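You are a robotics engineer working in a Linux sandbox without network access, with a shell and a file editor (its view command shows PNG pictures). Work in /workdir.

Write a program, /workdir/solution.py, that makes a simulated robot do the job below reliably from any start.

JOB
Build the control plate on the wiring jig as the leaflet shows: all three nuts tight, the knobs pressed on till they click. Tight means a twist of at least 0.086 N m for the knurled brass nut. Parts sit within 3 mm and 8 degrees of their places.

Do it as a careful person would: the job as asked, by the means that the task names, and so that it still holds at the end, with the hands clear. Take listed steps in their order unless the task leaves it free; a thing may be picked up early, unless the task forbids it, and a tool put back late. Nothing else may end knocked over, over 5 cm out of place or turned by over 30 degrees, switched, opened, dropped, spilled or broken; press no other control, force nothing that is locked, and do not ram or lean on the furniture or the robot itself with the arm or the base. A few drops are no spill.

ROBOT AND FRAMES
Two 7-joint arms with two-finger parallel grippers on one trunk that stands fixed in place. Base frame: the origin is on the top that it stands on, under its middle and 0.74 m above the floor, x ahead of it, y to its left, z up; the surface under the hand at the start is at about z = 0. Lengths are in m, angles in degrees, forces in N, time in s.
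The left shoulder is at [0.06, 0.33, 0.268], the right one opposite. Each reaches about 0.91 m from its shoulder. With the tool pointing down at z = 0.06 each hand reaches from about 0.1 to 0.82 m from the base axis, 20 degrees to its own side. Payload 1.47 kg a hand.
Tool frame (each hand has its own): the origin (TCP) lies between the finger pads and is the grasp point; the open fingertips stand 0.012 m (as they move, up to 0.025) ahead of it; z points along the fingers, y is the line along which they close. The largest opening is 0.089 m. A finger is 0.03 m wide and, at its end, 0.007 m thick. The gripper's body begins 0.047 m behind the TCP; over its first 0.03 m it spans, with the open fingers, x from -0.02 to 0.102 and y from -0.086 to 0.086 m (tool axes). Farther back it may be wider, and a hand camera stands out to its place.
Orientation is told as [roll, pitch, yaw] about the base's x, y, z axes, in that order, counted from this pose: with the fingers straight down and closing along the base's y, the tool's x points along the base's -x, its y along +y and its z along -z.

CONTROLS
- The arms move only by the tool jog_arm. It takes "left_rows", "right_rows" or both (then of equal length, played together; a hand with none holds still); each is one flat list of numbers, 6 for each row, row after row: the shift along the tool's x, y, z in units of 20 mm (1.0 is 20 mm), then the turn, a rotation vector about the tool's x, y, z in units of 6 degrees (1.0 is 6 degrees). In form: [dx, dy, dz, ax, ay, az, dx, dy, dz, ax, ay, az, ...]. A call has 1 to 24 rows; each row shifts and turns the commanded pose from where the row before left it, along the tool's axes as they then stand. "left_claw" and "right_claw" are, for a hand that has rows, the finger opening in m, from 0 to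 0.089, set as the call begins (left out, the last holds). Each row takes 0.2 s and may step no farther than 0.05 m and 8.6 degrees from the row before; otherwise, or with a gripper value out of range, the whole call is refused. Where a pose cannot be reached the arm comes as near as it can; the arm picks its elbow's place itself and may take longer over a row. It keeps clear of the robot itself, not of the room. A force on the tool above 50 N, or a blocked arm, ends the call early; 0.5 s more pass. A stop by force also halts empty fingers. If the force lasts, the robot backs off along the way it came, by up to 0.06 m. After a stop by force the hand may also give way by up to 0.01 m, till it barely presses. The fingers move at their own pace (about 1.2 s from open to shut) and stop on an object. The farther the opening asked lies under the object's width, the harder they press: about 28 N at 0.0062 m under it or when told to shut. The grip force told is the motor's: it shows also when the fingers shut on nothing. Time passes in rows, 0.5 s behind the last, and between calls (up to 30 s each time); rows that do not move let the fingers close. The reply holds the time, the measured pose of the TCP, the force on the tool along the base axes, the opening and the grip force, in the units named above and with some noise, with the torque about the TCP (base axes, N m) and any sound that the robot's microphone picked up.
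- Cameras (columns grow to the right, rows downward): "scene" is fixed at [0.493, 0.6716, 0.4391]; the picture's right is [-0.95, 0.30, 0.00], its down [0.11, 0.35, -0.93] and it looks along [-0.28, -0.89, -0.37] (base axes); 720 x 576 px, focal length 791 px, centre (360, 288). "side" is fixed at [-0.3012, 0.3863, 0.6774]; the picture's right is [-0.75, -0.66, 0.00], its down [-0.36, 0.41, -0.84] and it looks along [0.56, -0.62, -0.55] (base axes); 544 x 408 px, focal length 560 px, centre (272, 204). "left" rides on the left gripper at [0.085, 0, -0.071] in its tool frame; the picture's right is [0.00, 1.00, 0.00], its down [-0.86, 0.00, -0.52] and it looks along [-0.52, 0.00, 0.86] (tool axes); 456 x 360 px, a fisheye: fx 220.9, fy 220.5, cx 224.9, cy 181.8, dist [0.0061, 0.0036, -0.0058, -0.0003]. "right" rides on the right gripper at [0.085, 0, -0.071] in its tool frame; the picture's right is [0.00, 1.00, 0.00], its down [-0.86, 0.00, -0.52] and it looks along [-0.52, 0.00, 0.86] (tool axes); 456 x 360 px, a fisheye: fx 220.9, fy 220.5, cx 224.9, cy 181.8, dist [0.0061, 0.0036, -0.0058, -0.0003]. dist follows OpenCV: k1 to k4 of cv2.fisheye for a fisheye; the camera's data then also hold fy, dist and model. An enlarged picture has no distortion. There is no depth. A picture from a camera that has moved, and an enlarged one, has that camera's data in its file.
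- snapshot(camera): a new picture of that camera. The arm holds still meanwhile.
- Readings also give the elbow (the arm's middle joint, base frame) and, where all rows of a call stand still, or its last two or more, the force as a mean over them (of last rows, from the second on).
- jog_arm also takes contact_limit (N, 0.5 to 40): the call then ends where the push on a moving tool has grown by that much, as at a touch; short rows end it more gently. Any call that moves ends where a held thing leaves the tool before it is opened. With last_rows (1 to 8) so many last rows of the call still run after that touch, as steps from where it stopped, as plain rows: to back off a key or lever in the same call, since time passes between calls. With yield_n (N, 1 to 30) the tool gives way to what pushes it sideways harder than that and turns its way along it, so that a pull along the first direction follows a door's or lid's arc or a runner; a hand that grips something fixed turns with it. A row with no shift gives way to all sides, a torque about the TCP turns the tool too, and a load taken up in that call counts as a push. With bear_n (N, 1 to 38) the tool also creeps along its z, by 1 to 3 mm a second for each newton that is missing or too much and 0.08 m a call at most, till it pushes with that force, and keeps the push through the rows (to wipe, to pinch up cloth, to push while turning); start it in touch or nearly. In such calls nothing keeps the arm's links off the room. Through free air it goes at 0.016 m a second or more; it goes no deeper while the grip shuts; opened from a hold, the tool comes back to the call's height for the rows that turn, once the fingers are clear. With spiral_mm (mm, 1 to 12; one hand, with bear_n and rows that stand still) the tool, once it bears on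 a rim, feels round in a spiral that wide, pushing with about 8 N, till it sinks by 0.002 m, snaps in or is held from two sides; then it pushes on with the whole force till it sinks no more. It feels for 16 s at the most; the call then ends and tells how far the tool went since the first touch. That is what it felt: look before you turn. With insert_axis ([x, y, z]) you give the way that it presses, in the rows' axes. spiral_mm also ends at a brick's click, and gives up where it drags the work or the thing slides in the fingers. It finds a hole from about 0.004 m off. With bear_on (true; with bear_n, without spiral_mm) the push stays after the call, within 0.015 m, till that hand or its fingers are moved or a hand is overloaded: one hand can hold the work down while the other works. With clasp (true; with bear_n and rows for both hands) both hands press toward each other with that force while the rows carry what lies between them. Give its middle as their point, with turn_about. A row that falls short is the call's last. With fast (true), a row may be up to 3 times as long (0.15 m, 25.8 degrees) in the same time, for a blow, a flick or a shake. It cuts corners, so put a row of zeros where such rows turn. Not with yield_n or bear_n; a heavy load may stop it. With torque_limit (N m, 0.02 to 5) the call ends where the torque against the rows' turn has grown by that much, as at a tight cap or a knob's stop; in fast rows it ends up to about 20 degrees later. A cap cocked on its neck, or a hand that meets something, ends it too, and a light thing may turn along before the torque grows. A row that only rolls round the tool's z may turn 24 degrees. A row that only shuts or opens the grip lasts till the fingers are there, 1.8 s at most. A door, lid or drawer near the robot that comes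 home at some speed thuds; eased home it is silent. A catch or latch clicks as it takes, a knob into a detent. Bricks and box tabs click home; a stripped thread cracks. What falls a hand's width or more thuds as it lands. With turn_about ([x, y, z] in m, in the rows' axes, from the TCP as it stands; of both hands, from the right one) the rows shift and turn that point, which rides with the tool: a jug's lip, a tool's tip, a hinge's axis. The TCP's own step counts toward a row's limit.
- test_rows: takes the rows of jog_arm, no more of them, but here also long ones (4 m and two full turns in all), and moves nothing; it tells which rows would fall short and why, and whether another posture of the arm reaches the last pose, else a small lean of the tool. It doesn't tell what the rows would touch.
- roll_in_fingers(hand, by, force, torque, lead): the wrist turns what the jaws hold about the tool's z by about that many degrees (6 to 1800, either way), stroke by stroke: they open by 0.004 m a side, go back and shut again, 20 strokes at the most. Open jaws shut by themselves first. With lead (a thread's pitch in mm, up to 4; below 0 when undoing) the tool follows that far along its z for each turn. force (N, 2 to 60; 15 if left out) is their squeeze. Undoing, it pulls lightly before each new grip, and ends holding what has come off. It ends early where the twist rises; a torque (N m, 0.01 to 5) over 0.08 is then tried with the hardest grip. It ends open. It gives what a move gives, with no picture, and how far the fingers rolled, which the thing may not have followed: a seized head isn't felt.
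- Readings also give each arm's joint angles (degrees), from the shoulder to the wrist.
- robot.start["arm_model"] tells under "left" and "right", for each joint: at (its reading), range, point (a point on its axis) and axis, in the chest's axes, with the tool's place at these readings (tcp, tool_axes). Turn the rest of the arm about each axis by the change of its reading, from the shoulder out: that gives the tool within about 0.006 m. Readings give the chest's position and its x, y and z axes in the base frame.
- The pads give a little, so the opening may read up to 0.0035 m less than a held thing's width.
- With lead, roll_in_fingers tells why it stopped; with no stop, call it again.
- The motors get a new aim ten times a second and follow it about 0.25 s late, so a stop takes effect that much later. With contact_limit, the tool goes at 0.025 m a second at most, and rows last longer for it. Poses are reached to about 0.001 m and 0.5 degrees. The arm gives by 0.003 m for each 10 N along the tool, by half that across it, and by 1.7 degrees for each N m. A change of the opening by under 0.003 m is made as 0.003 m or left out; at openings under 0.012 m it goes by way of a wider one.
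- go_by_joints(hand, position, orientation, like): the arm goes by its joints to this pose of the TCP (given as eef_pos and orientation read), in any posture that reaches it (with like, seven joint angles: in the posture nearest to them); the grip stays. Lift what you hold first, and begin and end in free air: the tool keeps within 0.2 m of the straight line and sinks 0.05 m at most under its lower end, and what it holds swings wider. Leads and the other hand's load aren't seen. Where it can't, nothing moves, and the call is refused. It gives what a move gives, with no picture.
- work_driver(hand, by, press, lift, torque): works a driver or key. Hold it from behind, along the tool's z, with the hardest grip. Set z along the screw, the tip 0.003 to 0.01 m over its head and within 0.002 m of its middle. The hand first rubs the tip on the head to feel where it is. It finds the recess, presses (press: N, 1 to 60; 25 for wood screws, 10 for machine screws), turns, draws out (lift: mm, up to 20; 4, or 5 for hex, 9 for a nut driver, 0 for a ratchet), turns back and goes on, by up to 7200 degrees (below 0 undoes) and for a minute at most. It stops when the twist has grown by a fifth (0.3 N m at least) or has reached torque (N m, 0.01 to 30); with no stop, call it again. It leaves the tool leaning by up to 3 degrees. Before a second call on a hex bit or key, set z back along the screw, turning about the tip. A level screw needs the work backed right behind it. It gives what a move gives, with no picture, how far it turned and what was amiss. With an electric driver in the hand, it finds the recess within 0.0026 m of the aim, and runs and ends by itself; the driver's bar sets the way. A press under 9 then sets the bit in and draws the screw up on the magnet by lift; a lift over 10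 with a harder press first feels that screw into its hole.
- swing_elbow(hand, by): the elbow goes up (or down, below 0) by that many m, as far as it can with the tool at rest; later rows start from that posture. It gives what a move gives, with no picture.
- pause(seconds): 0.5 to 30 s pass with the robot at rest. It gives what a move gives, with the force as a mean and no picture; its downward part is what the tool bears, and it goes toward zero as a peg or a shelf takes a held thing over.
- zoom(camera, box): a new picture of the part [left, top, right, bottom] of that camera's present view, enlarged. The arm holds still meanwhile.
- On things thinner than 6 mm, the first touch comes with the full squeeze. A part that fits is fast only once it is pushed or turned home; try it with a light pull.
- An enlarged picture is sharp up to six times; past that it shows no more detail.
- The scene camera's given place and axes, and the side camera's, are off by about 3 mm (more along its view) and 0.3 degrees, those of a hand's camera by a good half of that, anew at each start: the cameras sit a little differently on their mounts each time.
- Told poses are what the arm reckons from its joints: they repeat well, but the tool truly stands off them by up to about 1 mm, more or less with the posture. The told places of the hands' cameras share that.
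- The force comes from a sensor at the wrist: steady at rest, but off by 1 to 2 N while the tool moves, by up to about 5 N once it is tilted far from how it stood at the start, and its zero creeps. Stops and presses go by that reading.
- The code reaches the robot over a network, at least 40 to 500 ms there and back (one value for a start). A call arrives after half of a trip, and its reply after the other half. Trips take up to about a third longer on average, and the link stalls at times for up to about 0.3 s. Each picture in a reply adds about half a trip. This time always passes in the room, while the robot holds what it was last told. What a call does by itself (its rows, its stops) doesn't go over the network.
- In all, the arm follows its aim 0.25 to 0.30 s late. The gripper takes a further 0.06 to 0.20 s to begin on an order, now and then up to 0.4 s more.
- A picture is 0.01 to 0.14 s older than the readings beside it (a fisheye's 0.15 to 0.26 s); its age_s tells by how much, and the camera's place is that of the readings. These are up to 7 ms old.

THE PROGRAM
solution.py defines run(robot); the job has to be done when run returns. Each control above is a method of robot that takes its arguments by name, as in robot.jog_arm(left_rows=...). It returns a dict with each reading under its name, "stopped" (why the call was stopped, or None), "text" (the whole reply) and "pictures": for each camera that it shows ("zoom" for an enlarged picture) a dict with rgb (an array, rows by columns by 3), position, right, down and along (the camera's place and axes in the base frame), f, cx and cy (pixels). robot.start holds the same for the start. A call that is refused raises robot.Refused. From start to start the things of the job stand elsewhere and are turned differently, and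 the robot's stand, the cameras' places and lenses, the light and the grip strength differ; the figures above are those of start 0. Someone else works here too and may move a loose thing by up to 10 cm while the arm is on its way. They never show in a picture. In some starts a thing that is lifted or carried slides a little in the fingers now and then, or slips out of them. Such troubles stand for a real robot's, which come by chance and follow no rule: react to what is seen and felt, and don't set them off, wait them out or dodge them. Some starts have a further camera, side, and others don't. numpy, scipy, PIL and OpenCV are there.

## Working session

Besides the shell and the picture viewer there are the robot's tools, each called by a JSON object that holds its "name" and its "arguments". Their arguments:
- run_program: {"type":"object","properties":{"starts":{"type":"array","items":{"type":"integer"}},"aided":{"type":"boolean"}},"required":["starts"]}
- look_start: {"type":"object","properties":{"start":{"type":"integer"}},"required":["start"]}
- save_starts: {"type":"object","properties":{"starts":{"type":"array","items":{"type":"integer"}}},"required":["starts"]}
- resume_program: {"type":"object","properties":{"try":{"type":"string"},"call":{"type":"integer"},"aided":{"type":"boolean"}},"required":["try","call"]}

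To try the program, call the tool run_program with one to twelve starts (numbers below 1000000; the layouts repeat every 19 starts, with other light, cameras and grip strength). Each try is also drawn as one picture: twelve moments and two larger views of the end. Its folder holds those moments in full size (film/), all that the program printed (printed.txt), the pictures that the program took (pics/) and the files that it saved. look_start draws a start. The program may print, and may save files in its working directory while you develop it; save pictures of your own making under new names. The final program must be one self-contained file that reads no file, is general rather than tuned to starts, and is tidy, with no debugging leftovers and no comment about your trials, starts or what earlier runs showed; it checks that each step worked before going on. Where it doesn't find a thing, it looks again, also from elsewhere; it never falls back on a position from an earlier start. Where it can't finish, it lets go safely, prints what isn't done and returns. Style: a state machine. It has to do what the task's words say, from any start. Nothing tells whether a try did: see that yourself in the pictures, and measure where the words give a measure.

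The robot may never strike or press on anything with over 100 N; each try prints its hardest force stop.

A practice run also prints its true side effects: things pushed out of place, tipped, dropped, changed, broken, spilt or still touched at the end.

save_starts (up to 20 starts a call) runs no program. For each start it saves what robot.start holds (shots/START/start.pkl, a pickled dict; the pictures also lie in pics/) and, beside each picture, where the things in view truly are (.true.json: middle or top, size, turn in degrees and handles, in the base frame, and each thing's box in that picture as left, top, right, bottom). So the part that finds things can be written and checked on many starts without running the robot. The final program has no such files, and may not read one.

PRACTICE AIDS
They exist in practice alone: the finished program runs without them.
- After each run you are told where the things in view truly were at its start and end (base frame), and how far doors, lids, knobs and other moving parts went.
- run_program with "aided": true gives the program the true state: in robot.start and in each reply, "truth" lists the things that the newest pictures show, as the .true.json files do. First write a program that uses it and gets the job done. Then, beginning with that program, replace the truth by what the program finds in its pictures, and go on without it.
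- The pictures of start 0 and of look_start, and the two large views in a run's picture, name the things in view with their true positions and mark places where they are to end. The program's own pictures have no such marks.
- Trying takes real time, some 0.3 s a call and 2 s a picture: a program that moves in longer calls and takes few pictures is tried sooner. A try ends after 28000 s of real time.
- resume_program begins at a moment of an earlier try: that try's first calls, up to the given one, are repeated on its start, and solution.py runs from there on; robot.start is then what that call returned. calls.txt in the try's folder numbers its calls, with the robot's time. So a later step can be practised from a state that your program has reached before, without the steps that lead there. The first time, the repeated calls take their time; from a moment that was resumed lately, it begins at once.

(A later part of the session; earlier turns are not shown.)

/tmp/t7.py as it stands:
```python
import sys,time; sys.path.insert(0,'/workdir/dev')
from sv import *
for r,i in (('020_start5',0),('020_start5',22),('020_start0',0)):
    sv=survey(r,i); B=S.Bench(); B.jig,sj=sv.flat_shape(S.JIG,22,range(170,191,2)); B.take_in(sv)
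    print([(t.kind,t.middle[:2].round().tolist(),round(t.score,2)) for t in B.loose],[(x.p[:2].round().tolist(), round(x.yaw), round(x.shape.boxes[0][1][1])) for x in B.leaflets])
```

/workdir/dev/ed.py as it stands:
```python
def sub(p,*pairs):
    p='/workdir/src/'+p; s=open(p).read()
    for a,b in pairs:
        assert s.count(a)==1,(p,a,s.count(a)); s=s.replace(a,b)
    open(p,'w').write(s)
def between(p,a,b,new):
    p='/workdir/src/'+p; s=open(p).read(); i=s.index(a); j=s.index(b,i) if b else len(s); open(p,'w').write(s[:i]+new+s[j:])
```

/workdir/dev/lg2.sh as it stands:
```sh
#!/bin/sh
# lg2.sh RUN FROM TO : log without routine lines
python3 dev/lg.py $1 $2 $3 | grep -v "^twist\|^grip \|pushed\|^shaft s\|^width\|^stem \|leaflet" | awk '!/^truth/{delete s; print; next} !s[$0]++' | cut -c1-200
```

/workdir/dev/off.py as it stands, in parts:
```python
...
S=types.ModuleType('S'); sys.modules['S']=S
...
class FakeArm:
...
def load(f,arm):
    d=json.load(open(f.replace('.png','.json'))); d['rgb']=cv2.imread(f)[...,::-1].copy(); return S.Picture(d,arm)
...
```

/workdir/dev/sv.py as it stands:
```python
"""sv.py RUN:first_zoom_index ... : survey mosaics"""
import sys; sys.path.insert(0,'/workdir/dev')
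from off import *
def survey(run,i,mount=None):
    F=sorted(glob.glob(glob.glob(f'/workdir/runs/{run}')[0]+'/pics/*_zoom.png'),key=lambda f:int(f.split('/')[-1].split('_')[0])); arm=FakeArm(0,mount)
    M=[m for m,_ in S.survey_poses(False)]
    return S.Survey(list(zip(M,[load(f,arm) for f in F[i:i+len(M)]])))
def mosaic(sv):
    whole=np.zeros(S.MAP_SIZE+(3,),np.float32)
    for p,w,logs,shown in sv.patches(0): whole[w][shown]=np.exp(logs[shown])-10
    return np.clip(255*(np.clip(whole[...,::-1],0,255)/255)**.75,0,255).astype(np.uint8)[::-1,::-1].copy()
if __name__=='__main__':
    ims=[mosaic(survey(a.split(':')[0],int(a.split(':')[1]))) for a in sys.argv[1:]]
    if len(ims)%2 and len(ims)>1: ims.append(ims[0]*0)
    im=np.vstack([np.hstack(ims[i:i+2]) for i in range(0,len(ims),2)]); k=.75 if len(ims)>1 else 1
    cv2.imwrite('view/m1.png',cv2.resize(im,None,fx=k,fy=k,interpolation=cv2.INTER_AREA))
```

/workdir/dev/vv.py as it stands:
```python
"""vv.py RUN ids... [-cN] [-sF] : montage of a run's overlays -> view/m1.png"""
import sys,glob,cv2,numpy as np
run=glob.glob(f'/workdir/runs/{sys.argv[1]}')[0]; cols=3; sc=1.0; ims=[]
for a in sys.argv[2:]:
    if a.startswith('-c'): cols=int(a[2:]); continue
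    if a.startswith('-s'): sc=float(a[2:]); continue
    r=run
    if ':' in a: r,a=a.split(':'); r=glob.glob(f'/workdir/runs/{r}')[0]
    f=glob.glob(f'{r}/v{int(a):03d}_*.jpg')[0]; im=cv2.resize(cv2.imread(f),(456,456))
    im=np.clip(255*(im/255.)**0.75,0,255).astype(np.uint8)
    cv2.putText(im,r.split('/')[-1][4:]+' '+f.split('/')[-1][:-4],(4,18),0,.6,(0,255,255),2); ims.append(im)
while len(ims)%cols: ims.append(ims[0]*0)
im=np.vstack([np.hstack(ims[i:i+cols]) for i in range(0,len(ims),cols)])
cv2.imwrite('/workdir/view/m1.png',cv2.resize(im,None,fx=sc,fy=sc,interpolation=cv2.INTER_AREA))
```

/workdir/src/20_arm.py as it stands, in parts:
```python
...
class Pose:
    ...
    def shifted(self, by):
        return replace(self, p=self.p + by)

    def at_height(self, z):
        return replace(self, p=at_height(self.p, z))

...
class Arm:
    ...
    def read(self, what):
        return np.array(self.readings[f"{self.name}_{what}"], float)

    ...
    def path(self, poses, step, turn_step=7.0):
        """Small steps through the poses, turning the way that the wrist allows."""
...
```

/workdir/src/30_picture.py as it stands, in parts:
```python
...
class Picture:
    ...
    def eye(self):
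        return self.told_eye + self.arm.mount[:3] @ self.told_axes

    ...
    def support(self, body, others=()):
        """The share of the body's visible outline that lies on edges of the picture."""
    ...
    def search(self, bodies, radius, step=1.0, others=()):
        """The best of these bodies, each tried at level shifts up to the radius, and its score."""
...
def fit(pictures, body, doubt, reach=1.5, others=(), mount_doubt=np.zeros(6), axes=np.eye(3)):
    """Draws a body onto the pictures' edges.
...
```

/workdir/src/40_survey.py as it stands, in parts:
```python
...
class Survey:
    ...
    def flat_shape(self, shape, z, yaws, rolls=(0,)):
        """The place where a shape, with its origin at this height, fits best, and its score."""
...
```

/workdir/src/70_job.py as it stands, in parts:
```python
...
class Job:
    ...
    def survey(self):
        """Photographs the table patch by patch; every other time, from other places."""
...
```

```bash
cd /workdir; for s in 41 53 44; do echo == $s; grep -n "seated? nut\|torque" runs/053_start$s/log.txt | cut -c1-170 | head -24; done; cat dev/lg3.sh
```

```text
== 41
366:seated? nut 0 off [-0.5  0.5  4.4] lean 0.0 yaw -180.0 s0.97
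390:   twist 288.0 -> 157 F [0.7 0.9 0.7] T [ -60.  210. -140.] off [0. 0. 0.] stopped in row 8 (left hand): the torque grew by the amount asked; the commanded pose is no
393:   twist 48 -> 19 F [1.2 0.2 0.5] T [  0. 170. -10.] off [0. 0. 0.] stopped in row 8 (left hand): the torque grew by the amount asked; the commanded pose is now the m
395:seated? nut 0 off [-1.9 -1.   0.1] lean 0.0 yaw -180.0 s0.95
416:seated? nut -1 off [-2.9 -1.2  4.1] lean 0.0 yaw -180.0 s0.96
440:   twist 288.0 -> 153 F [-0.1  1.8  0.6] T [ 40. 270. -80.] off [0. 0. 0.] stopped in row 8 (left hand): the torque grew by the amount asked; the commanded pose is no
443:   twist 48 -> 5 F [0.9 0.2 0.8] T [  0. 210. -20.] off [0. 0. 0.] stopped in row 3 (left hand): the torque grew by the amount asked; the commanded pose is now the me
445:seated? nut -1 off [-0.2 -1.  -0.1] lean 0.0 yaw -180.0 s0.93
465:seated? nut 1 off [ 0.2 -1.1  4.4] lean 0.0 yaw -180.0 s0.93
489:   twist 288.0 -> 139 F [ 2.7 -0.5  0.6] T [-60. 210. -80.] off [0. 0. 0.] stopped in row 8 (left hand): the torque grew by the amount asked; the commanded pose is no
492:   twist 48 -> 9 F [1.9 0.5 0.4] T [-20. 140. -30.] off [0. 0. 0.] stopped in row 4 (left hand): the torque grew by the amount asked; the commanded pose is now the me
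494:seated? nut 1 off [-1.2 -0.5  0.1] lean 0.0 yaw -180.0 s0.90
== 53
130:seated? nut 0 off [-0.7 -0.8  4.2] lean 0.0 yaw -180.0 s0.92
154:   twist 288.0 -> 165 F [-0.9  1.5  0.3] T [120. -80. -90.] off [0. 0. 0.] stopped in row 8 (left hand): the torque grew by the amount asked; the commanded pose is no
157:   twist 48 -> 26 F [-0.7  0.4  0.3] T [-20. -30. -10.] off [0. 0. 0.] stopped in row 10 (left hand): the torque grew by the amount asked; the commanded pose is now t
159:seated? nut 0 off [-1.9 -0.9  0.2] lean 0.0 yaw -180.0 s0.82
179:seated? nut -1 off [ 0.2 -1.   4.2] lean 0.0 yaw -180.0 s0.96
203:   twist 288.0 -> 145 F [-2.2  2.   1.6] T [  70.  -40. -120.] off [0. 0. 0.] stopped in row 8 (left hand): the torque grew by the amount asked; the commanded pose is
206:   twist 48 -> 15 F [-0.7 -0.3  0.7] T [ 10. -30. -10.] off [0. 0. 0.] stopped in row 7 (left hand): the torque grew by the amount asked; the commanded pose is now th
208:seated? nut -1 off [-0.9  0.1  0.2] lean 0.0 yaw -180.0 s0.88
239:seated? nut 1 off [-1.5 -0.3  4.2] lean 0.0 yaw -180.0 s0.88
263:   twist 288.0 -> 140 F [0.9 1.1 0.6] T [ -30. -140. -150.] off [0. 0. 0.] stopped in row 8 (left hand): the torque grew by the amount asked; the commanded pose is no
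266:   twist 48 -> 13 F [-0.4  0.6  0.7] T [ -50. -100.  -40.] off [0. 0. 0.] stopped in row 6 (left hand): the torque grew by the amount asked; the commanded pose is now
268:seated? nut 1 off [-0.4  0.1 -0.1] lean 0.0 yaw -180.0 s0.92
== 44
127:seated? nut 0 off [-0.2 -1.   4.2] lean 0.0 yaw 180.0 s0.94
151:   twist 288.0 -> 162 F [-1.1  0.4 -0.2] T [ -20.  -40. -170.] off [0. 0. 0.] stopped in row 9 (left hand): the torque grew by the amount asked; the commanded pose is
154:   twist 48 -> 5 F [-0.5  1.   0.4] T [-30. -30. -20.] off [0. 0. 0.] stopped in row 4 (left hand): the torque grew by the amount asked; the commanded pose is now the
156:seated? nut 0 off [-0.9 -0.8 -0.1] lean 0.0 yaw 180.0 s0.91
176:seated? nut -1 off [-0.8 -0.4  4.4] lean 0.0 yaw 180.0 s0.98
200:   twist 288.0 -> 146 F [-1.  -0.2 -0.3] T [-20. -30. -90.] off [0. 0. 0.] stopped in row 8 (left hand): the torque grew by the amount asked; the commanded pose is no
203:   twist 48 -> 5 F [-0.3  0.3 -0.3] T [-10. -30. -20.] off [0. 0. 0.] stopped in row 4 (left hand): the torque grew by the amount asked; the commanded pose is now the
205:seated? nut -1 off [-1.2 -0.8 -0.1] lean 0.0 yaw 180.0 s0.92
225:seated? nut 1 off [ 0.1 -1.1  4.4] lean 0.0 yaw 180.0 s0.93
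249:   twist 288.0 -> 181 F [ 2.1 -0.6  0.1] T [  10. -110. -160.] off [0. 0. 0.] stopped in row 9 (left hand): the torque grew by the amount asked; the commanded pose is
252:   twist 48 -> 6 F [0.5 0.  0.2] T [ 20. -60. -20.] off [0. 0. 0.] stopped in row 4 (left hand): the torque grew by the amount asked; the commanded pose is now the me
254:seated? nut 1 off [-1.6 -0.3 -0.1] lean 0.0 yaw 180.0 s0.95
#!/bin/sh
# lg3.sh RUN [FROM TO] : only the unusual lines
sh dev/lg2.sh $1 ${2:-0} ${3:-99999} | grep -v "^boards\|^nut up\|^knob up\|posture \|^seated?\|^lowered\|rest \[\|^plate \[" | sed 's/\(open [0-9]*\)\.[0-9]*/\1/; s/ slide None//' | cut -c1-150
```

```bash
cd /workdir; sh dev/lg3.sh 053_start41 100 1250 | head -120
```

```text
<take 106> at grasp off [-0.2 0.3 0.2]
<fit_pot 123> held [1.7 -0.5 39.2] moved [1.3 -0.5 -0.] lean 0.3 yaw -179.5 s0.78 [v002]
<approach 144> grasp left pot [390.9 169.3 44.2] yaw 45 tilt -12 open 19 cost 11.2
look pot lean 0 to 0 [387.5 166. 7.] moved [0.1 0. -0.] yaw 66 floor 0 s0.72 [v004]
grasp left pot [390.9 169.4 44.2] yaw 45 tilt -12 open 19 cost 11.2
<take 150> at grasp off [-0.2 0.1 0.2]
<set_down 165> set down at [180.5 -79.6 -0.1] lean 0 touch True
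<approach 178> grasp left pot [180.5 -79.6 38.9] yaw 0 tilt 0 open 19 cost 0.6
look pot lean 0 to 0 [179.7 -79.6 7.] moved [-0.9 0. -0.] yaw -170 floor 0 s0.83 [v005]
grasp left pot [179.7 -79.6 38.9] yaw 15 tilt 0 open 19 cost 0.1
<take 186> at grasp off [0.1 -0.2 0.3]
<fit_pot 201> held [-1. -0.4 39.1] moved [-1. -0.4 -0.] lean 1.3 yaw -179.8 s0.75 [v006]
<approach 251> grasp left pot [277.2 52.7 39.3] yaw 106 tilt 50 open 37 cost 14.7
look pot lean 0 to 0 [281.2 46.9 7.] moved [-0.2 3.7 -13.2] yaw -106 floor 0 s0.72 [v009]
grasp left pot [281.2 46.9 38.9] yaw 90 tilt 0 open 19 cost 3.9
look pot lean 0 to 0 [281.3 46.8 7.] moved [0. -0.1 -0.] yaw -111 floor 0 s0.86 [v010]
grasp left pot [281.3 46.8 38.9] yaw 90 tilt 0 open 19 cost 4.1
<take 263> at grasp off [0.7 0. 0.2]
<fit_pot 275> held [-2.8 -0.5 37.6] moved [-2.7 -0.5 -1.6] lean 22.9 yaw 178.3 s0.56 [v011]
<set_down 281> move stopped in row 5 (left hand): the held thing left the tool; the commanded pose is now the measured one [275.2 -108.1 83.6] [275.2 
TROUBLE in set_down: the left arm was stopped: stopped in row 5 (left hand): the held thing left the tool; the commanded pose is now the measured one
<recover 284> seated? pot 1 off [0.1 3.1 -0.] lean 1.1 yaw 0.6 s0.38 [v012]
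plate upright 0 [409.4 -24.8 15.2] yaw 23 floor 14 s0.87
knob lying 82 [288.7 -117.4 32.6] yaw 88 floor 22 s0.47
pot upright 0 [303.4 -113.2 20.] yaw -179 floor 13 s0.72
<approach 344> grasp left pot [308. -111.9 57.2] yaw 15 tilt -12 open 19 cost 14.6
look pot lean 120 to 28 [300.4 -115.2 25.2] moved [-3. -2. 5.2] yaw 157 floor 13 s0.56 [v015]
grasp left pot [323. -103.3 48.4] yaw 208 tilt 0 open 19 cost 5.6
look pot lean 140 to 177 [303.8 -111.6 33.] moved [3.4 3.6 7.8] yaw 135 floor 13 s0.65 [v016]
grasp left pot [295.8 -114.6 49.9] yaw 222 tilt 0 open 43 cost 25.1
look pot lean 121 to -154 [304.4 -113.2 25.1] moved [0.6 -1.7 -7.9] yaw 43 floor 13 s0.55 [v017]
grasp left pot [295.5 -117.6 48.5] yaw 26 tilt 0 open 34 cost 16.2
look pot lean 120 to 39 [300.8 -115.6 25.1] moved [-3.7 -2.4 0.1] yaw 179 floor 13 s0.54 [v018]
<take 421> at grasp off [-0.2 -0.7 5.3]
TROUBLE in take: the fingers met something 5 mm above the grasp
<recover 441> seated? pot 1 off [0.6 2.8 0.] lean 0.4 yaw -1.2 s0.27 [v019]
plate upright 0 [409.4 -24.7 15.2] yaw 23 floor 14 s0.87
knob lying 87 [288.4 -115.8 31.7] yaw 89 floor 22 s0.45
pot upright 0 [303.2 -114. 20.] yaw 176 floor 13 s0.69
<approach 499> grasp left pot [307.8 -112.7 57.2] yaw 15 tilt -12 open 19 cost 15.7
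look pot lean 118 to 30 [300.7 -115.1 25.4] moved [-2.5 -1.2 5.4] yaw -82 floor 13 s0.58 [v022]
grasp left pot [322.7 -102.3 48.4] yaw 210 tilt 0 open 19 cost 5.6
look pot lean 140 to 177 [303.4 -110.9 33.] moved [2.7 4.3 7.6] yaw 119 floor 13 s0.71 [v023]
grasp left pot [298.9 -111.4 54.2] yaw 222 tilt -12 open 42 cost 25.2
look pot lean 116 to -134 [305.5 -112.1 25.6] moved [2.1 -1.2 -7.5] yaw 64 floor 13 s0.64 [v024]
grasp left pot [302. -114. 48.5] yaw 211 tilt 0 open 36 cost 23.4
<take 538> at grasp off [0.5 -0.2 5.4]
TROUBLE in take: the fingers met something 5 mm above the grasp
<recover 554> seated? pot 1 off [-1.8 1.1 -0.] lean 2.3 yaw 0.5 s0.55 [v025]
plate upright 0 [409.5 -24.7 15.2] yaw 23 floor 14 s0.88
knob lying 82 [288.9 -117.3 32.5] yaw 89 floor 22 s0.46
pot upright 0 [303.4 -113.1 24.] yaw -81 floor 17 s0.69
<approach 616> grasp left pot [308. -111.8 61.2] yaw 15 tilt -12 open 19 cost 13.7
look pot lean 121 to 29 [300.7 -115.4 25.1] moved [-2.7 -2.3 1.1] yaw 158 floor 13 s0.58 [v028]
grasp left pot [300.7 -115.4 48.4] yaw 359 tilt 0 open 37 cost 23.5
look pot lean 116 to 21 [300.1 -115. 25.6] moved [-0.6 0.5 0.5] yaw -70 floor 13 s0.55 [v029]
grasp left pot [323.8 -105.9 48.4] yaw 201 tilt 0 open 19 cost 5.6
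look pot lean 119 to -167 [305.4 -113.3 25.2] moved [5.3 1.6 -0.4] yaw 14 floor 13 s0.63 [v030]
grasp left pot [305.4 -113.1 48.5] yaw 178 tilt 0 open 36 cost 22.5
look pot lean 120 to 158 [305.2 -115. 25.1] moved [-0.2 -1.6 -0.1] yaw 21 floor 13 s0.56 [v031]
<take 670> at grasp off [0.8 -0.3 5.2]
TROUBLE in take: the fingers met something 5 mm above the grasp
<recover 688> seated? pot 1 off [-2.7 1.6 -0.] lean 1.7 yaw 2.0 s0.28 [v032]
plate upright 0 [409.2 -24.8 15.2] yaw 23 floor 14 s0.87
pot upright 0 [303. -111.5 29.] yaw -79 floor 22 s0.66
<approach 749> grasp left pot [303. -111.5 60.9] yaw 105 tilt 0 open 19 cost 0.3
look pot lean 122 to 108 [303.9 -116.2 24.9] moved [0.9 -4.7 -4.1] yaw -136 floor 13 s0.66 [v035]
grasp left pot [295.3 -105.2 48.6] yaw 108 tilt 60.0 open 43 cost 16.4
look pot lean 0 to 0 [303.1 -112.5 24.] moved [-0.8 3.7 -0.9] yaw -79 floor 17 s0.68 [v036]
grasp left pot [303.1 -112.5 55.9] yaw 105 tilt 0 open 19 cost 0.0
look pot lean 0 to 0 [303.8 -113.5 24.] moved [0.8 -0.9 0.] yaw -80 floor 17 s0.63 [v037]
grasp left pot [303.8 -113.5 55.9] yaw 105 tilt 0 open 19 cost 0.0
<take 787> at grasp off [-0.2 0.4 -1.9]
<fit_pot 807> held [-0.4 -0. 38.6] moved [0. -0. 0.] lean 0.3 yaw -176.9 s0.70 [v038]
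spiral to 14.6 off [-3.6 1.4] stopped in row 3 (left hand): it sank and bears again, or is held from two sides; the commanded pose is now the measured
<straighten 860> seated? pot 0 off [-0.7 0.5 -0.1] lean 0.2 yaw 0.2 s0.87 [v041]
<approach 871> grasp left plate [409.2 -24.8 37.5] yaw 113 tilt 0 open 44 cost 0.0
look plate lean 0 to 0 [409.1 -24.4 15.2] moved [-0.1 0.4 -0.] yaw 23 floor 14 s0.90 [v044]
grasp left plate [409.1 -24.4 37.5] yaw 113 tilt 0 open 44 cost 0.0
<take 876> at grasp off [-0.4 0.1 0.]
<fit_plate 891> move stopped in row 11 (left hand): the held thing left the tool; the commanded pose is now the measured one [304.2 -70.3 83.6] [304.2
TROUBLE in fit_plate: the left arm was stopped: stopped in row 11 (left hand): the held thing left the tool; the commanded pose is now the measured on
<recover 894> seated? plate 0 off [-4.3 -0.8 -0.] lean 0.0 yaw 1.1 s0.18 [v045]
plate upright 0 [293.7 -70. 27.8] yaw 9 floor 27 s0.79
knob lying 90 [370.1 -42.2 9.3] yaw 92 floor 0 s0.64
pot upright 0 [305.8 -70.1 20.] yaw 103 floor 13 s0.44
pot upright 0 [302.6 -113.4 20.] yaw 128 floor 13 s0.42
<approach 958> grasp left plate [298.6 -101.6 52.8] yaw 99 tilt 0 open 44 cost 1.5
look plate lean 50 to -173 [295.3 -69.9 39.3] moved [1.6 0. 11.5] yaw 13 floor 22 s0.80 [v049]
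grasp left plate [295.3 -69.9 79.] yaw -173 tilt 0.0 open 10 cost 4.5 slide [-3.8 -9.2 0.]
look plate lean 50 to -173 [301.2 -75.5 39.3] moved [5.8 -5.5 -0.] yaw 10 floor 22 s0.56 [v050]
grasp left plate [301.2 -75.5 78.8] yaw -173 tilt 0.0 open 10 cost 4.2 slide [-3.8 -9.2 0.]
<drag 986> TROUBLE in drag: the fingertips missed the plate
<recover 995> seated? pot 0 off [0.2 -0. -0.1] lean 0.2 yaw -1.7 s0.85 [v051]
plate upright 0 [232.9 -92.1 1.1] yaw 3 floor 0 s0.92
<straighten 1057> seated? pot -1 off [0.2 0.2 -0.] lean 0.3 yaw -0.6 s0.83 [v054]
<approach 1148> grasp left plate [230. -44.2 26.1] yaw 93 tilt 0 open 39 cost 4.3
look plate lean 0 to 0 [232.2 -92.9 1.] moved [-0.7 -0.8 -0.1] yaw 4 floor 0 s0.82 [v060]
grasp left plate [229.7 -53. 26.1] yaw 94 tilt 0 open 39 cost 3.6
<take 1153> at grasp off [0.1 -0.3 -1.9]
<fit_plate 1164> held [40.2 0.8 25.1] moved [0.6 0.8 0.3] lean 0.4 yaw -0.2 s0.80 [v061]
spiral to 26.6 off [-1.9 0.9] None
<approach 1240> grasp left nut [295.1 -284.8 47.6] yaw 75 tilt 0 open 25 cost 0.0
look nut lean 0 to 0 [295.3 -284.4 24.] moved [0.1 0.5 0.] yaw 0 floor 21 s0.92 [v064]
grasp left nut [295.3 -284.4 47.6] yaw 75 tilt 0 open 25 cost 0.0
<take 1246> at grasp off [0. -0.5 0.2]
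```

```bash
cd /workdir; grep -n "^jig\|TROUBLE" runs/053_start50/log.txt | cut -c1-220; grep -h "^jig" runs/053_start*/log.txt | cut -c1-200; echo; grep -B12 -A22 "TROUBLE" runs/053_start54/log.txt | grep -v "^ *\[v\|^  knob\|^  nut" | cut -c1-170
```

```text
4:jig [256.1 -68.4  21.8] 180.0 s0.94 [0.9, 0.9, 0.27, 0.17, 0.21, 0.38] [ 0.3 -0.5 -3.6] [-0.3  0.1  0.1]
5:TROUBLE in calibrate: the pictures of the jig do not agree
10:jig [255.  -69.3  21.8] -180.0 s0.93 [0.91, 0.88, 0.82, 0.86, 0.9, 0.86] [-0.6 -2.  -4.6] [-0.1  0.1  0.1]
61:TROUBLE in approach: the pot is not at [387.  99.   7.]
jig [304.1 -70.1  22.1] 180.0 s0.94 [0.88, 0.91, 0.84, 0.85, 0.91, 0.84] [ 2.6 -0.1  1.6] [ 0.1 -0.1 -0. ]
jig [305.7 -70.2  22.1] 179.8 s0.94 [0.86, 0.88, 0.88, 0.89, 0.9, 0.83] [ 0.7 -1.3  0.5] [-0.   0.1  0.1]
jig [305.8 -70.3  22. ] 179.9 s0.92 [0.89, 0.9, 0.76, 0.89, 0.84, 0.8] [-0.1 -0.9 -0.9] [0.1 0.2 0.1]
jig [304.2 -70.5  22. ] -180.0 s0.94 [0.9, 0.9, 0.87, 0.84, 0.9, 0.85] [-0.8 -2.1 -0.7] [-0.1 -0.  -0. ]
jig [ 255.5 -170.8   22.2] 180.0 s0.93 [0.86, 0.93, 0.71, 0.88, 0.88, 0.84] [ 1.6 -1.3  3.2] [0.1 0.  0. ]
jig [306.2 -69.9  21.9] -180.0 s0.93 [0.85, 0.85, 0.86, 0.85, 0.91, 0.76] [ 1.1  0.1 -2.6] [-0.1 -0.   0. ]
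jig [256.1 -68.4  21.8] 180.0 s0.94 [0.9, 0.9, 0.27, 0.17, 0.21, 0.38] [ 0.3 -0.5 -3.6] [-0.3  0.1  0.1]
jig [255.  -69.3  21.8] -180.0 s0.93 [0.91, 0.88, 0.82, 0.86, 0.9, 0.86] [-0.6 -2.  -4.6] [-0.1  0.1  0.1]
jig [304.4 -69.1  21.8] -179.9 s0.94 [0.89, 0.91, 0.87, 0.91, 0.91, 0.84] [ 0.7  2.6 -1.7] [-0.2  0.2  0.1]
jig [ 254.9 -119.4   22. ] 180.0 s0.94 [0.88, 0.86, 0.85, 0.84, 0.92, 0.84] [ 0.4 -0.1  0. ] [0.2 0.1 0. ]
jig [304.4 -70.1  22. ] -180.0 s0.95 [0.88, 0.92, 0.83, 0.88, 0.87, 0.84] [ 0.  -0.   0.1] [0.1 0.  0. ]

grasp left pot [243.3 -49.1  38.9] yaw 0 tilt 0 open 19.0 cost 1.5 slide None
look pot lean 0 to 0 [243.2 -48.7   7. ] moved [-0.1  0.4 -0. ] yaw 43 floor 0 s0.80
grasp left pot [243.2 -48.7  38.9] yaw 0 tilt 0 open 19.0 cost 1.3 slide None
--- take t=94 [11 -2 36]
at grasp off [-0.1 -0.3  0.6]
width 8.4
--- fit_pot t=104 [11 -4 31]
held [-1.5  0.5 39.5] moved [-1.4  0.5  0. ] lean 0.2 yaw 143.9 s0.87
  lowered to 16.7 touch True off [ 0.4 -0.5]
  spiral to 16.3 off [-3.5  1.6] stopped in row 3 (left hand): it sank and bears again, or is held from two sides; the commanded pose is now the measured one
TROUBLE in fit_pot: the pot does not go into its pocket
--- recover t=124 [-7  4 33]
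--- set_down t=125 [-7  3 38]
set down at [180.1 -79.8  -0.2] lean 0 touch True
--- recover t=133 [ 5 -2 33]
seated? pot 0 off [ 1.4 -1.1  0. ] lean 1.3 yaw -2.3 s0.33
seated? pot -1 off [ 1.2 -1.2  0. ] lean 1.1 yaw 1.4 s0.34
seated? pot 1 off [ 0.9 -1.1  0. ] lean 0.1 yaw -1.6 s0.32
--- survey t=145 [ 2 -1 46]
posture [ 54.9 -14.3  -0.1 107.    0.2  87.3 -90.1] [289.8   2.4 379.5]
--- take_stock t=188 [-3 17 89]
rest [ 563.2 -184.7   14.1] 0 s0.61
plate [(array([396.2, -37.4,  14.1]), -4, 0.93)]
  plate upright 0 [396.2 -37.4  15.2] yaw -4 floor 14 s0.93
  pot upright 0 [252.2 135.8   7. ] yaw 121 floor 0 s0.72
  pot lying 134 [182.  -81.6  20.5] yaw 152 floor 0 s0.76
  pot upright 0 [462.4  51.5   7. ] yaw 8 floor 0 s0.59
```

```bash
cd /workdir; python3 dev/vv.py 053_start41 12 15 16 17 23 35 36 37 49 -c3 -s0.9; cp view/m1.png view/a.png; ls runs/053_start54/v00[1-9]*; python3 dev/vv.py 053_start54 1 2 3 -c3 -s0.9; cp view/m1.png view/b.png
```

```text
runs/053_start54/v001_look.jpg
runs/053_start54/v002_held.jpg
runs/053_start54/v003_seat.jpg
runs/053_start54/v004_seat.jpg
runs/053_start54/v005_seat.jpg
runs/053_start54/v006_look.jpg
runs/053_start54/v007_held.jpg
runs/053_start54/v008_seat.jpg
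runs/053_start54/v009_look.jpg
```

View /workdir/view/a.png

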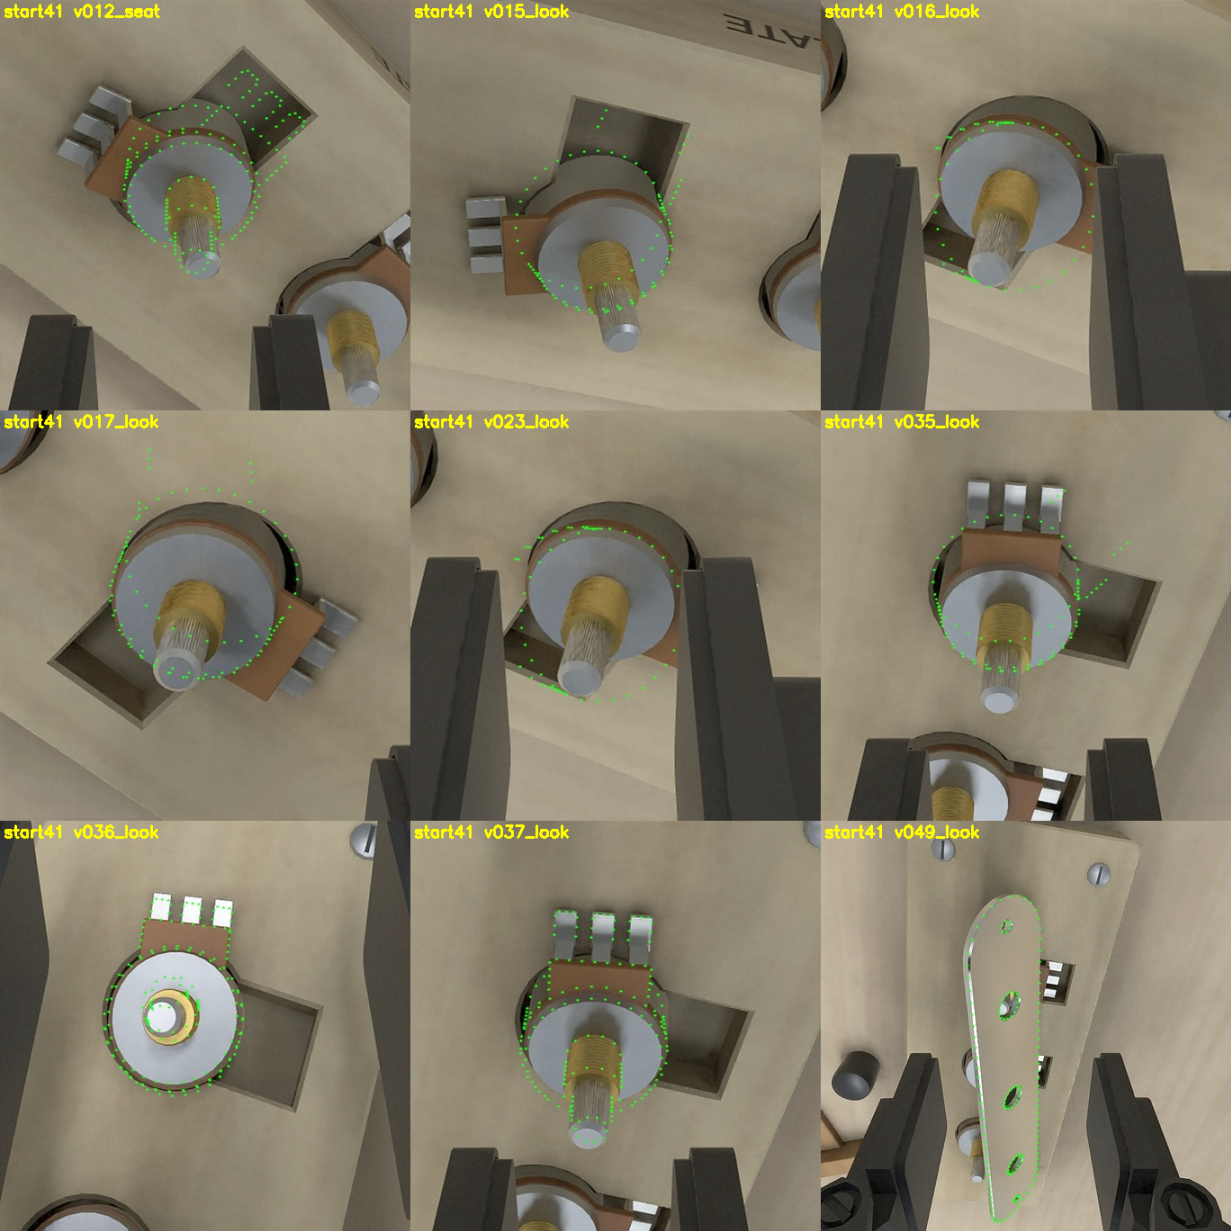

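View /workdir/view/b.png

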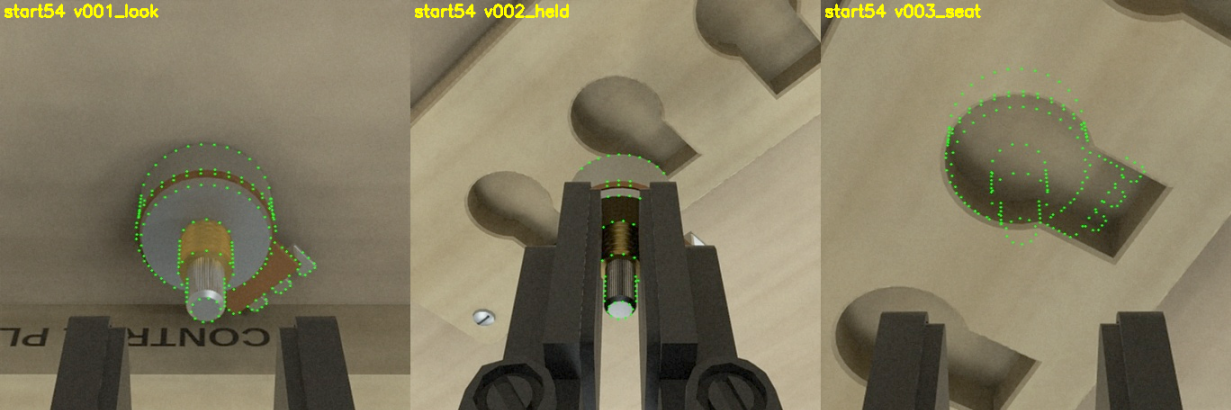

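```bash
cd /workdir; cat dev/off.py dev/t3.py dev/idx.py; sed -n 1,40p dev/t7.py
```

```text
"""Offline helpers (development only)."""
import sys,json,glob,cv2,numpy as np,types
sys.path.insert(0,'/workdir'); sys.path.insert(0,'/workdir/dev')
from mont import mont
S=types.ModuleType('S'); sys.modules['S']=S
exec(compile(''.join(open(f).read() for f in sorted(glob.glob('/workdir/src/*.py'))),'src','exec'),S.__dict__)
np.set_printoptions(precision=2,suppress=True,linewidth=160)
class FakeArm:
    def __init__(s,opening=89,mount=None): s.opening=opening; s.mount=np.zeros(6) if mount is None else np.array(mount,float); s.name='left'; s.camera_place=np.array([85,0,-69.9]); s.camera_axes=np.array([[0.0, 1.0, 0.0], [-0.8553, 0.0, -0.5183], [-0.5183, 0.0, 0.8553]])
def load(f,arm):
    d=json.load(open(f.replace('.png','.json'))); d['rgb']=cv2.imread(f)[...,::-1].copy(); return S.Picture(d,arm)
def draw(pic,*bodies,others=()):
    im=pic.rgb[...,::-1].copy()
    for b in bodies:
        P,u,n=pic.outline(b,others)
        for a in u: cv2.circle(im,(int(a[0]*16),int(a[1]*16)),14,(0,255,0),-1,cv2.LINE_AA,4)
    return im
import sys,time; sys.path.insert(0,'/workdir/dev')
from sv import *
import snap,re
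def surveys(run):
    """index of the first zoom and the end time of each survey"""
    calls=[l.split() for l in open(f'/workdir/runs/{run}/calls.txt') if l[0].isdigit()]
    zt=[float(c[1]) for c in calls if c[3]=='zoom']; out=[]
    L=open(f'/workdir/runs/{run}/log.txt').read()
    for a,b in re.findall(r'--- survey t=(\d+).*\n(?:[^-].*\n)*--- (?:take_stock|calibrate) t=(\d+)',L):
        out.append((int(np.searchsorted(zt,int(a)+1.0)),int(a),int(b)))
    return out
if __name__=='__main__':
    print(surveys(sys.argv[1]))
"""Maps overlays to the zoom pictures they were drawn on, and to their log lines."""
import glob,cv2,numpy as np,re,os,pickle
def index(run):
    d=f'/workdir/runs/{run}'; c=d+'/idx.pkl'
    if os.path.exists(c): return pickle.load(open(c,'rb'))
    Z=sorted(glob.glob(d+'/pics/*_zoom.png')); small=np.array([cv2.resize(cv2.imread(z),(32,32),interpolation=cv2.INTER_AREA).astype(float) for z in Z])
    L=open(d+'/log.txt').read().splitlines(); out={}
    for f in sorted(glob.glob(d+'/v*.jpg')):
        n=int(os.path.basename(f)[1:4]); s=cv2.resize(cv2.imread(f),(32,32),interpolation=cv2.INTER_AREA).astype(float)
        k=np.median(abs(small-s).reshape(len(Z),-1),1)+0.2*np.mean(abs(small-s).reshape(len(Z),-1),1)
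        i=[j for j,l in enumerate(L) if f'[v{n:03d}]' in l][0]
        out[n]=(Z[int(k.argmin())],L[i-1].strip())
    if not any(l.startswith('jig ') for l in L): return dict(views=out)
    jig=[l for l in L if l.startswith('jig ')][-1]
    g=re.findall(r'\[([^\]]*)\]',jig); mount=np.r_[np.fromstring(g[2],sep=' '),np.radians(np.fromstring(g[3],sep=' '))]
    r=dict(views=out,mount=mount,jig=np.fromstring(g[0],sep=' '),jigyaw=float(re.search(r'\] (-?[\d.]+) s',jig)[1]))
    pickle.dump(r,open(c,'wb')); return r
"""t7.py RUN... : recognise_plate on all look pictures of the plate"""
import sys,time,os,re; sys.path.insert(0,'/workdir/dev')
from t3 import *
import idx
S.log=lambda *a:None
ims=[]
for run in sys.argv[1:]:
    run,*only=run.split(':'); V=idx.index(run)['views']; t=0; T={}
    for l in open(f'/workdir/runs/{run}/log.txt'):
        if l.startswith('--- approach'): t=float(l.split('t=')[1].split()[0])
        m=re.search(r'\[v(\d+)\]',l)
        if m: T[int(m[1])]=t
    for n,(z,line) in V.items():
        if not line.startswith('look plate') or only and str(n) not in only: continue
        job,_=snap.load(vars(S),None,snap.find(run,T[n])); b=job.bench
        th=[x for x in b.loose if x.kind=='plate'][0]; pic=load(z,FakeArm(44,job.left.mount)); t0=time.time()
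        seen=b.recognise_plate(th,pic)
        print(run,n,seen.middle,'lean',round(seen.body.lean),'to',round(S.bearing(seen.body.R[:,2])),'floor',seen.floor,round(seen.score,2),f'{time.time()-t0:.1f}s')
        im=draw(pic,seen.body); cv2.putText(im,f'{run} {n}',(4,18),0,.6,(0,0,255),2); ims.append(cv2.resize(im,(380,380)))
while len(ims)%4: ims.append(ims[0]*0)
cv2.imwrite('/workdir/view/m1.png',np.vstack([np.hstack(ims[i:i+4]) for i in range(0,len(ims),4)]))
```

```bash
cd /workdir; python3 - <<'EOF'
import sys; sys.path.insert(0,'dev')
from ed import *
s=open('src/30_picture.py').read()
s=s.rstrip('\n')+'''


def fit_mount(pictures, jig):
    """Finds the jig and the camera's error together, from pictures that were taken from all sides.

    The error shifts the jig's image along with the tool, so a first guess comes from where each picture has it.
    """
    arm = pictures[0].arm
    arm.mount = np.zeros(6)
    seen = np.concatenate([picture.search([jig], 12, 1.5)[0].p[:2] for picture in pictures])
    effects = np.concatenate([np.c_[np.eye(2), -picture.tool_axes[:2, :2]] for picture in pictures])
    guess = np.linalg.lstsq(effects, seen, rcond=None)[0]
    arm.mount[:3] = arm.camera_axes @ at_height(guess[2:], 0)
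    for reach in (4, 2):
        jig = fit(pictures, replace(jig, p=at_height(guess, jig.p[2])), [3, 3, 0.5, 0.1, 0.1, 2], reach,
                  mount_doubt=np.array([2, 2, 2, 0.2, 0.2, 0.2]))
        guess = jig.p
    return jig
'''
open('src/30_picture.py','w').write(s)
EOF
cat > dev/t10.py <<'EOF'
"""t10.py RUN... : calibration, old and new, with further errors put in"""
import sys; sys.path.insert(0,'/workdir/dev')
from t3 import *
rng=np.random.default_rng(1)
for run in sys.argv[1:]:
    F=sorted(glob.glob(f'/workdir/runs/{run}/pics/*_zoom.png'),key=lambda f:int(f.split('/')[-1].split('_')[0]))
    sv=survey(run,0,None); jig0=sv.flat_shape(S.JIG,22,range(170,191,2))[0]; out=[]
    for k in range(4):
        arm=FakeArm(89); P=[load(f,arm) for f in F[12:18]]; e=rng.normal(0,2.2,3)*(k>0); j=jig0.shifted(np.r_[rng.normal(0,2,2)*(k>0),0])
        for p in P: p.told_eye=p.told_eye+e@p.told_axes
        a=S.fit(P,j,[3,3,0.5,0.1,0.1,2],reach=5,mount_doubt=np.array([2,2,2,.2,.2,.2])); sa=min(p.support(a) for p in P); ma=arm.mount.copy()
        t=time.time(); b=S.fit_mount(P,j); sb=min(p.support(b) for p in P)
        out.append(f'{sa:.2f}/{sb:.2f}')
        if k==0: first=f'{a.p} {b.p} {ma[:3]} {arm.mount[:3]} {time.time()-t:.1f}s'
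    print(run,first,*out); sys.stdout.flush()
EOF
ls -d runs/053_* runs/048_* | xargs -n1 basename | xargs -P2 -n7 python3 dev/t10.py
```

```text
053_start44 [304.19 -70.45  22.03] [304.19 -70.45  22.04] [-0.77 -2.09 -0.71] [-0.82 -2.06 -0.72] 0.6s 0.85/0.84 0.84/0.84 0.85/0.85 0.85/0.84
048_start40 [306.4 -70.9  21.8] [306.4  -70.91  21.82] [ 1.68  2.33 -2.92] [ 1.73  2.41 -2.95] 0.6s 0.77/0.77 0.77/0.77 0.77/0.77 0.77/0.77
053_start45 [ 255.46 -170.83   22.2 ] [ 255.46 -170.83   22.2 ] [ 1.6  -1.28  3.17] [ 1.64 -1.36  3.2 ] 0.5s 0.71/0.71 0.44/0.71 0.74/0.71 0.72/0.71
048_start41 [304.08 -70.15  22.07] [304.09 -70.15  22.06] [ 2.74 -0.    1.59] [ 2.8  -0.02  1.62] 0.5s 0.85/0.85 0.12/0.85 0.84/0.85 0.84/0.85
053_start46 [306.23 -69.88  21.87] [306.23 -69.88  21.87] [ 1.06  0.07 -2.56] [ 1.09  0.11 -2.6 ] 0.5s 0.76/0.74 0.75/0.74 0.76/0.74 0.75/0.74
048_start47 [ 305.92 -169.33   21.89] [ 305.92 -169.32   21.89] [-0.21  0.39 -1.88] [-0.21  0.41 -1.9 ] 0.5s 0.76/0.75 0.76/0.75 0.76/0.75 0.76/0.75
053_start50 [256.1  -68.41  21.82] [254.78 -69.37  21.8 ] [ 0.35 -0.48 -3.63] [-0.53 -1.54 -4.75] 0.5s 0.17/0.85 0.85/0.85 0.15/0.85 0.16/0.85
048_start49 [ 255.91 -119.72   21.76] [ 255.91 -119.73   21.76] [-1.42  1.12 -3.93] [-1.43  1.19 -3.95] 0.5s 0.83/0.83 0.83/0.83 0.83/0.83 0.83/0.83
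053_start52 [304.41 -69.13  21.82] [304.41 -69.14  21.82] [ 0.73  2.64 -1.69] [ 0.81  2.71 -1.69] 0.5s 0.84/0.85 0.85/0.85 0.85/0.85 0.06/0.85
053_start41 [304.08 -70.11  22.07] [304.09 -70.11  22.07] [ 2.56 -0.08  1.55] [ 2.6  -0.11  1.58] 0.6s 0.84/0.84 0.84/0.84 0.84/0.84 0.08/0.84
053_start53 [ 254.91 -119.45   22.  ] [ 254.91 -119.45   22.  ] [ 0.45 -0.12  0.01] [ 0.47 -0.2   0.02] 0.5s 0.83/0.83 0.83/0.83 0.83/0.83 0.83/0.83
053_start42 [305.7  -70.23  22.06] [305.7  -70.23  22.05] [ 0.74 -1.27  0.54] [ 0.78 -1.29  0.55] 0.5s 0.83/0.83 0.83/0.83 0.84/0.83 0.83/0.83
053_start54 [304.43 -70.06  22.01] [304.44 -70.06  22.03] [ 0.03 -0.    0.06] [ 0.04 -0.05  0.06] 0.5s 0.83/0.83 0.83/0.83 0.83/0.83 0.83/0.83
053_start43 [305.82 -70.3   21.98] [305.83 -70.29  21.98] [-0.08 -0.88 -0.95] [-0.01 -0.93 -0.95] 0.5s 0.76/0.77 0.76/0.77 0.76/0.77 0.77/0.77
```

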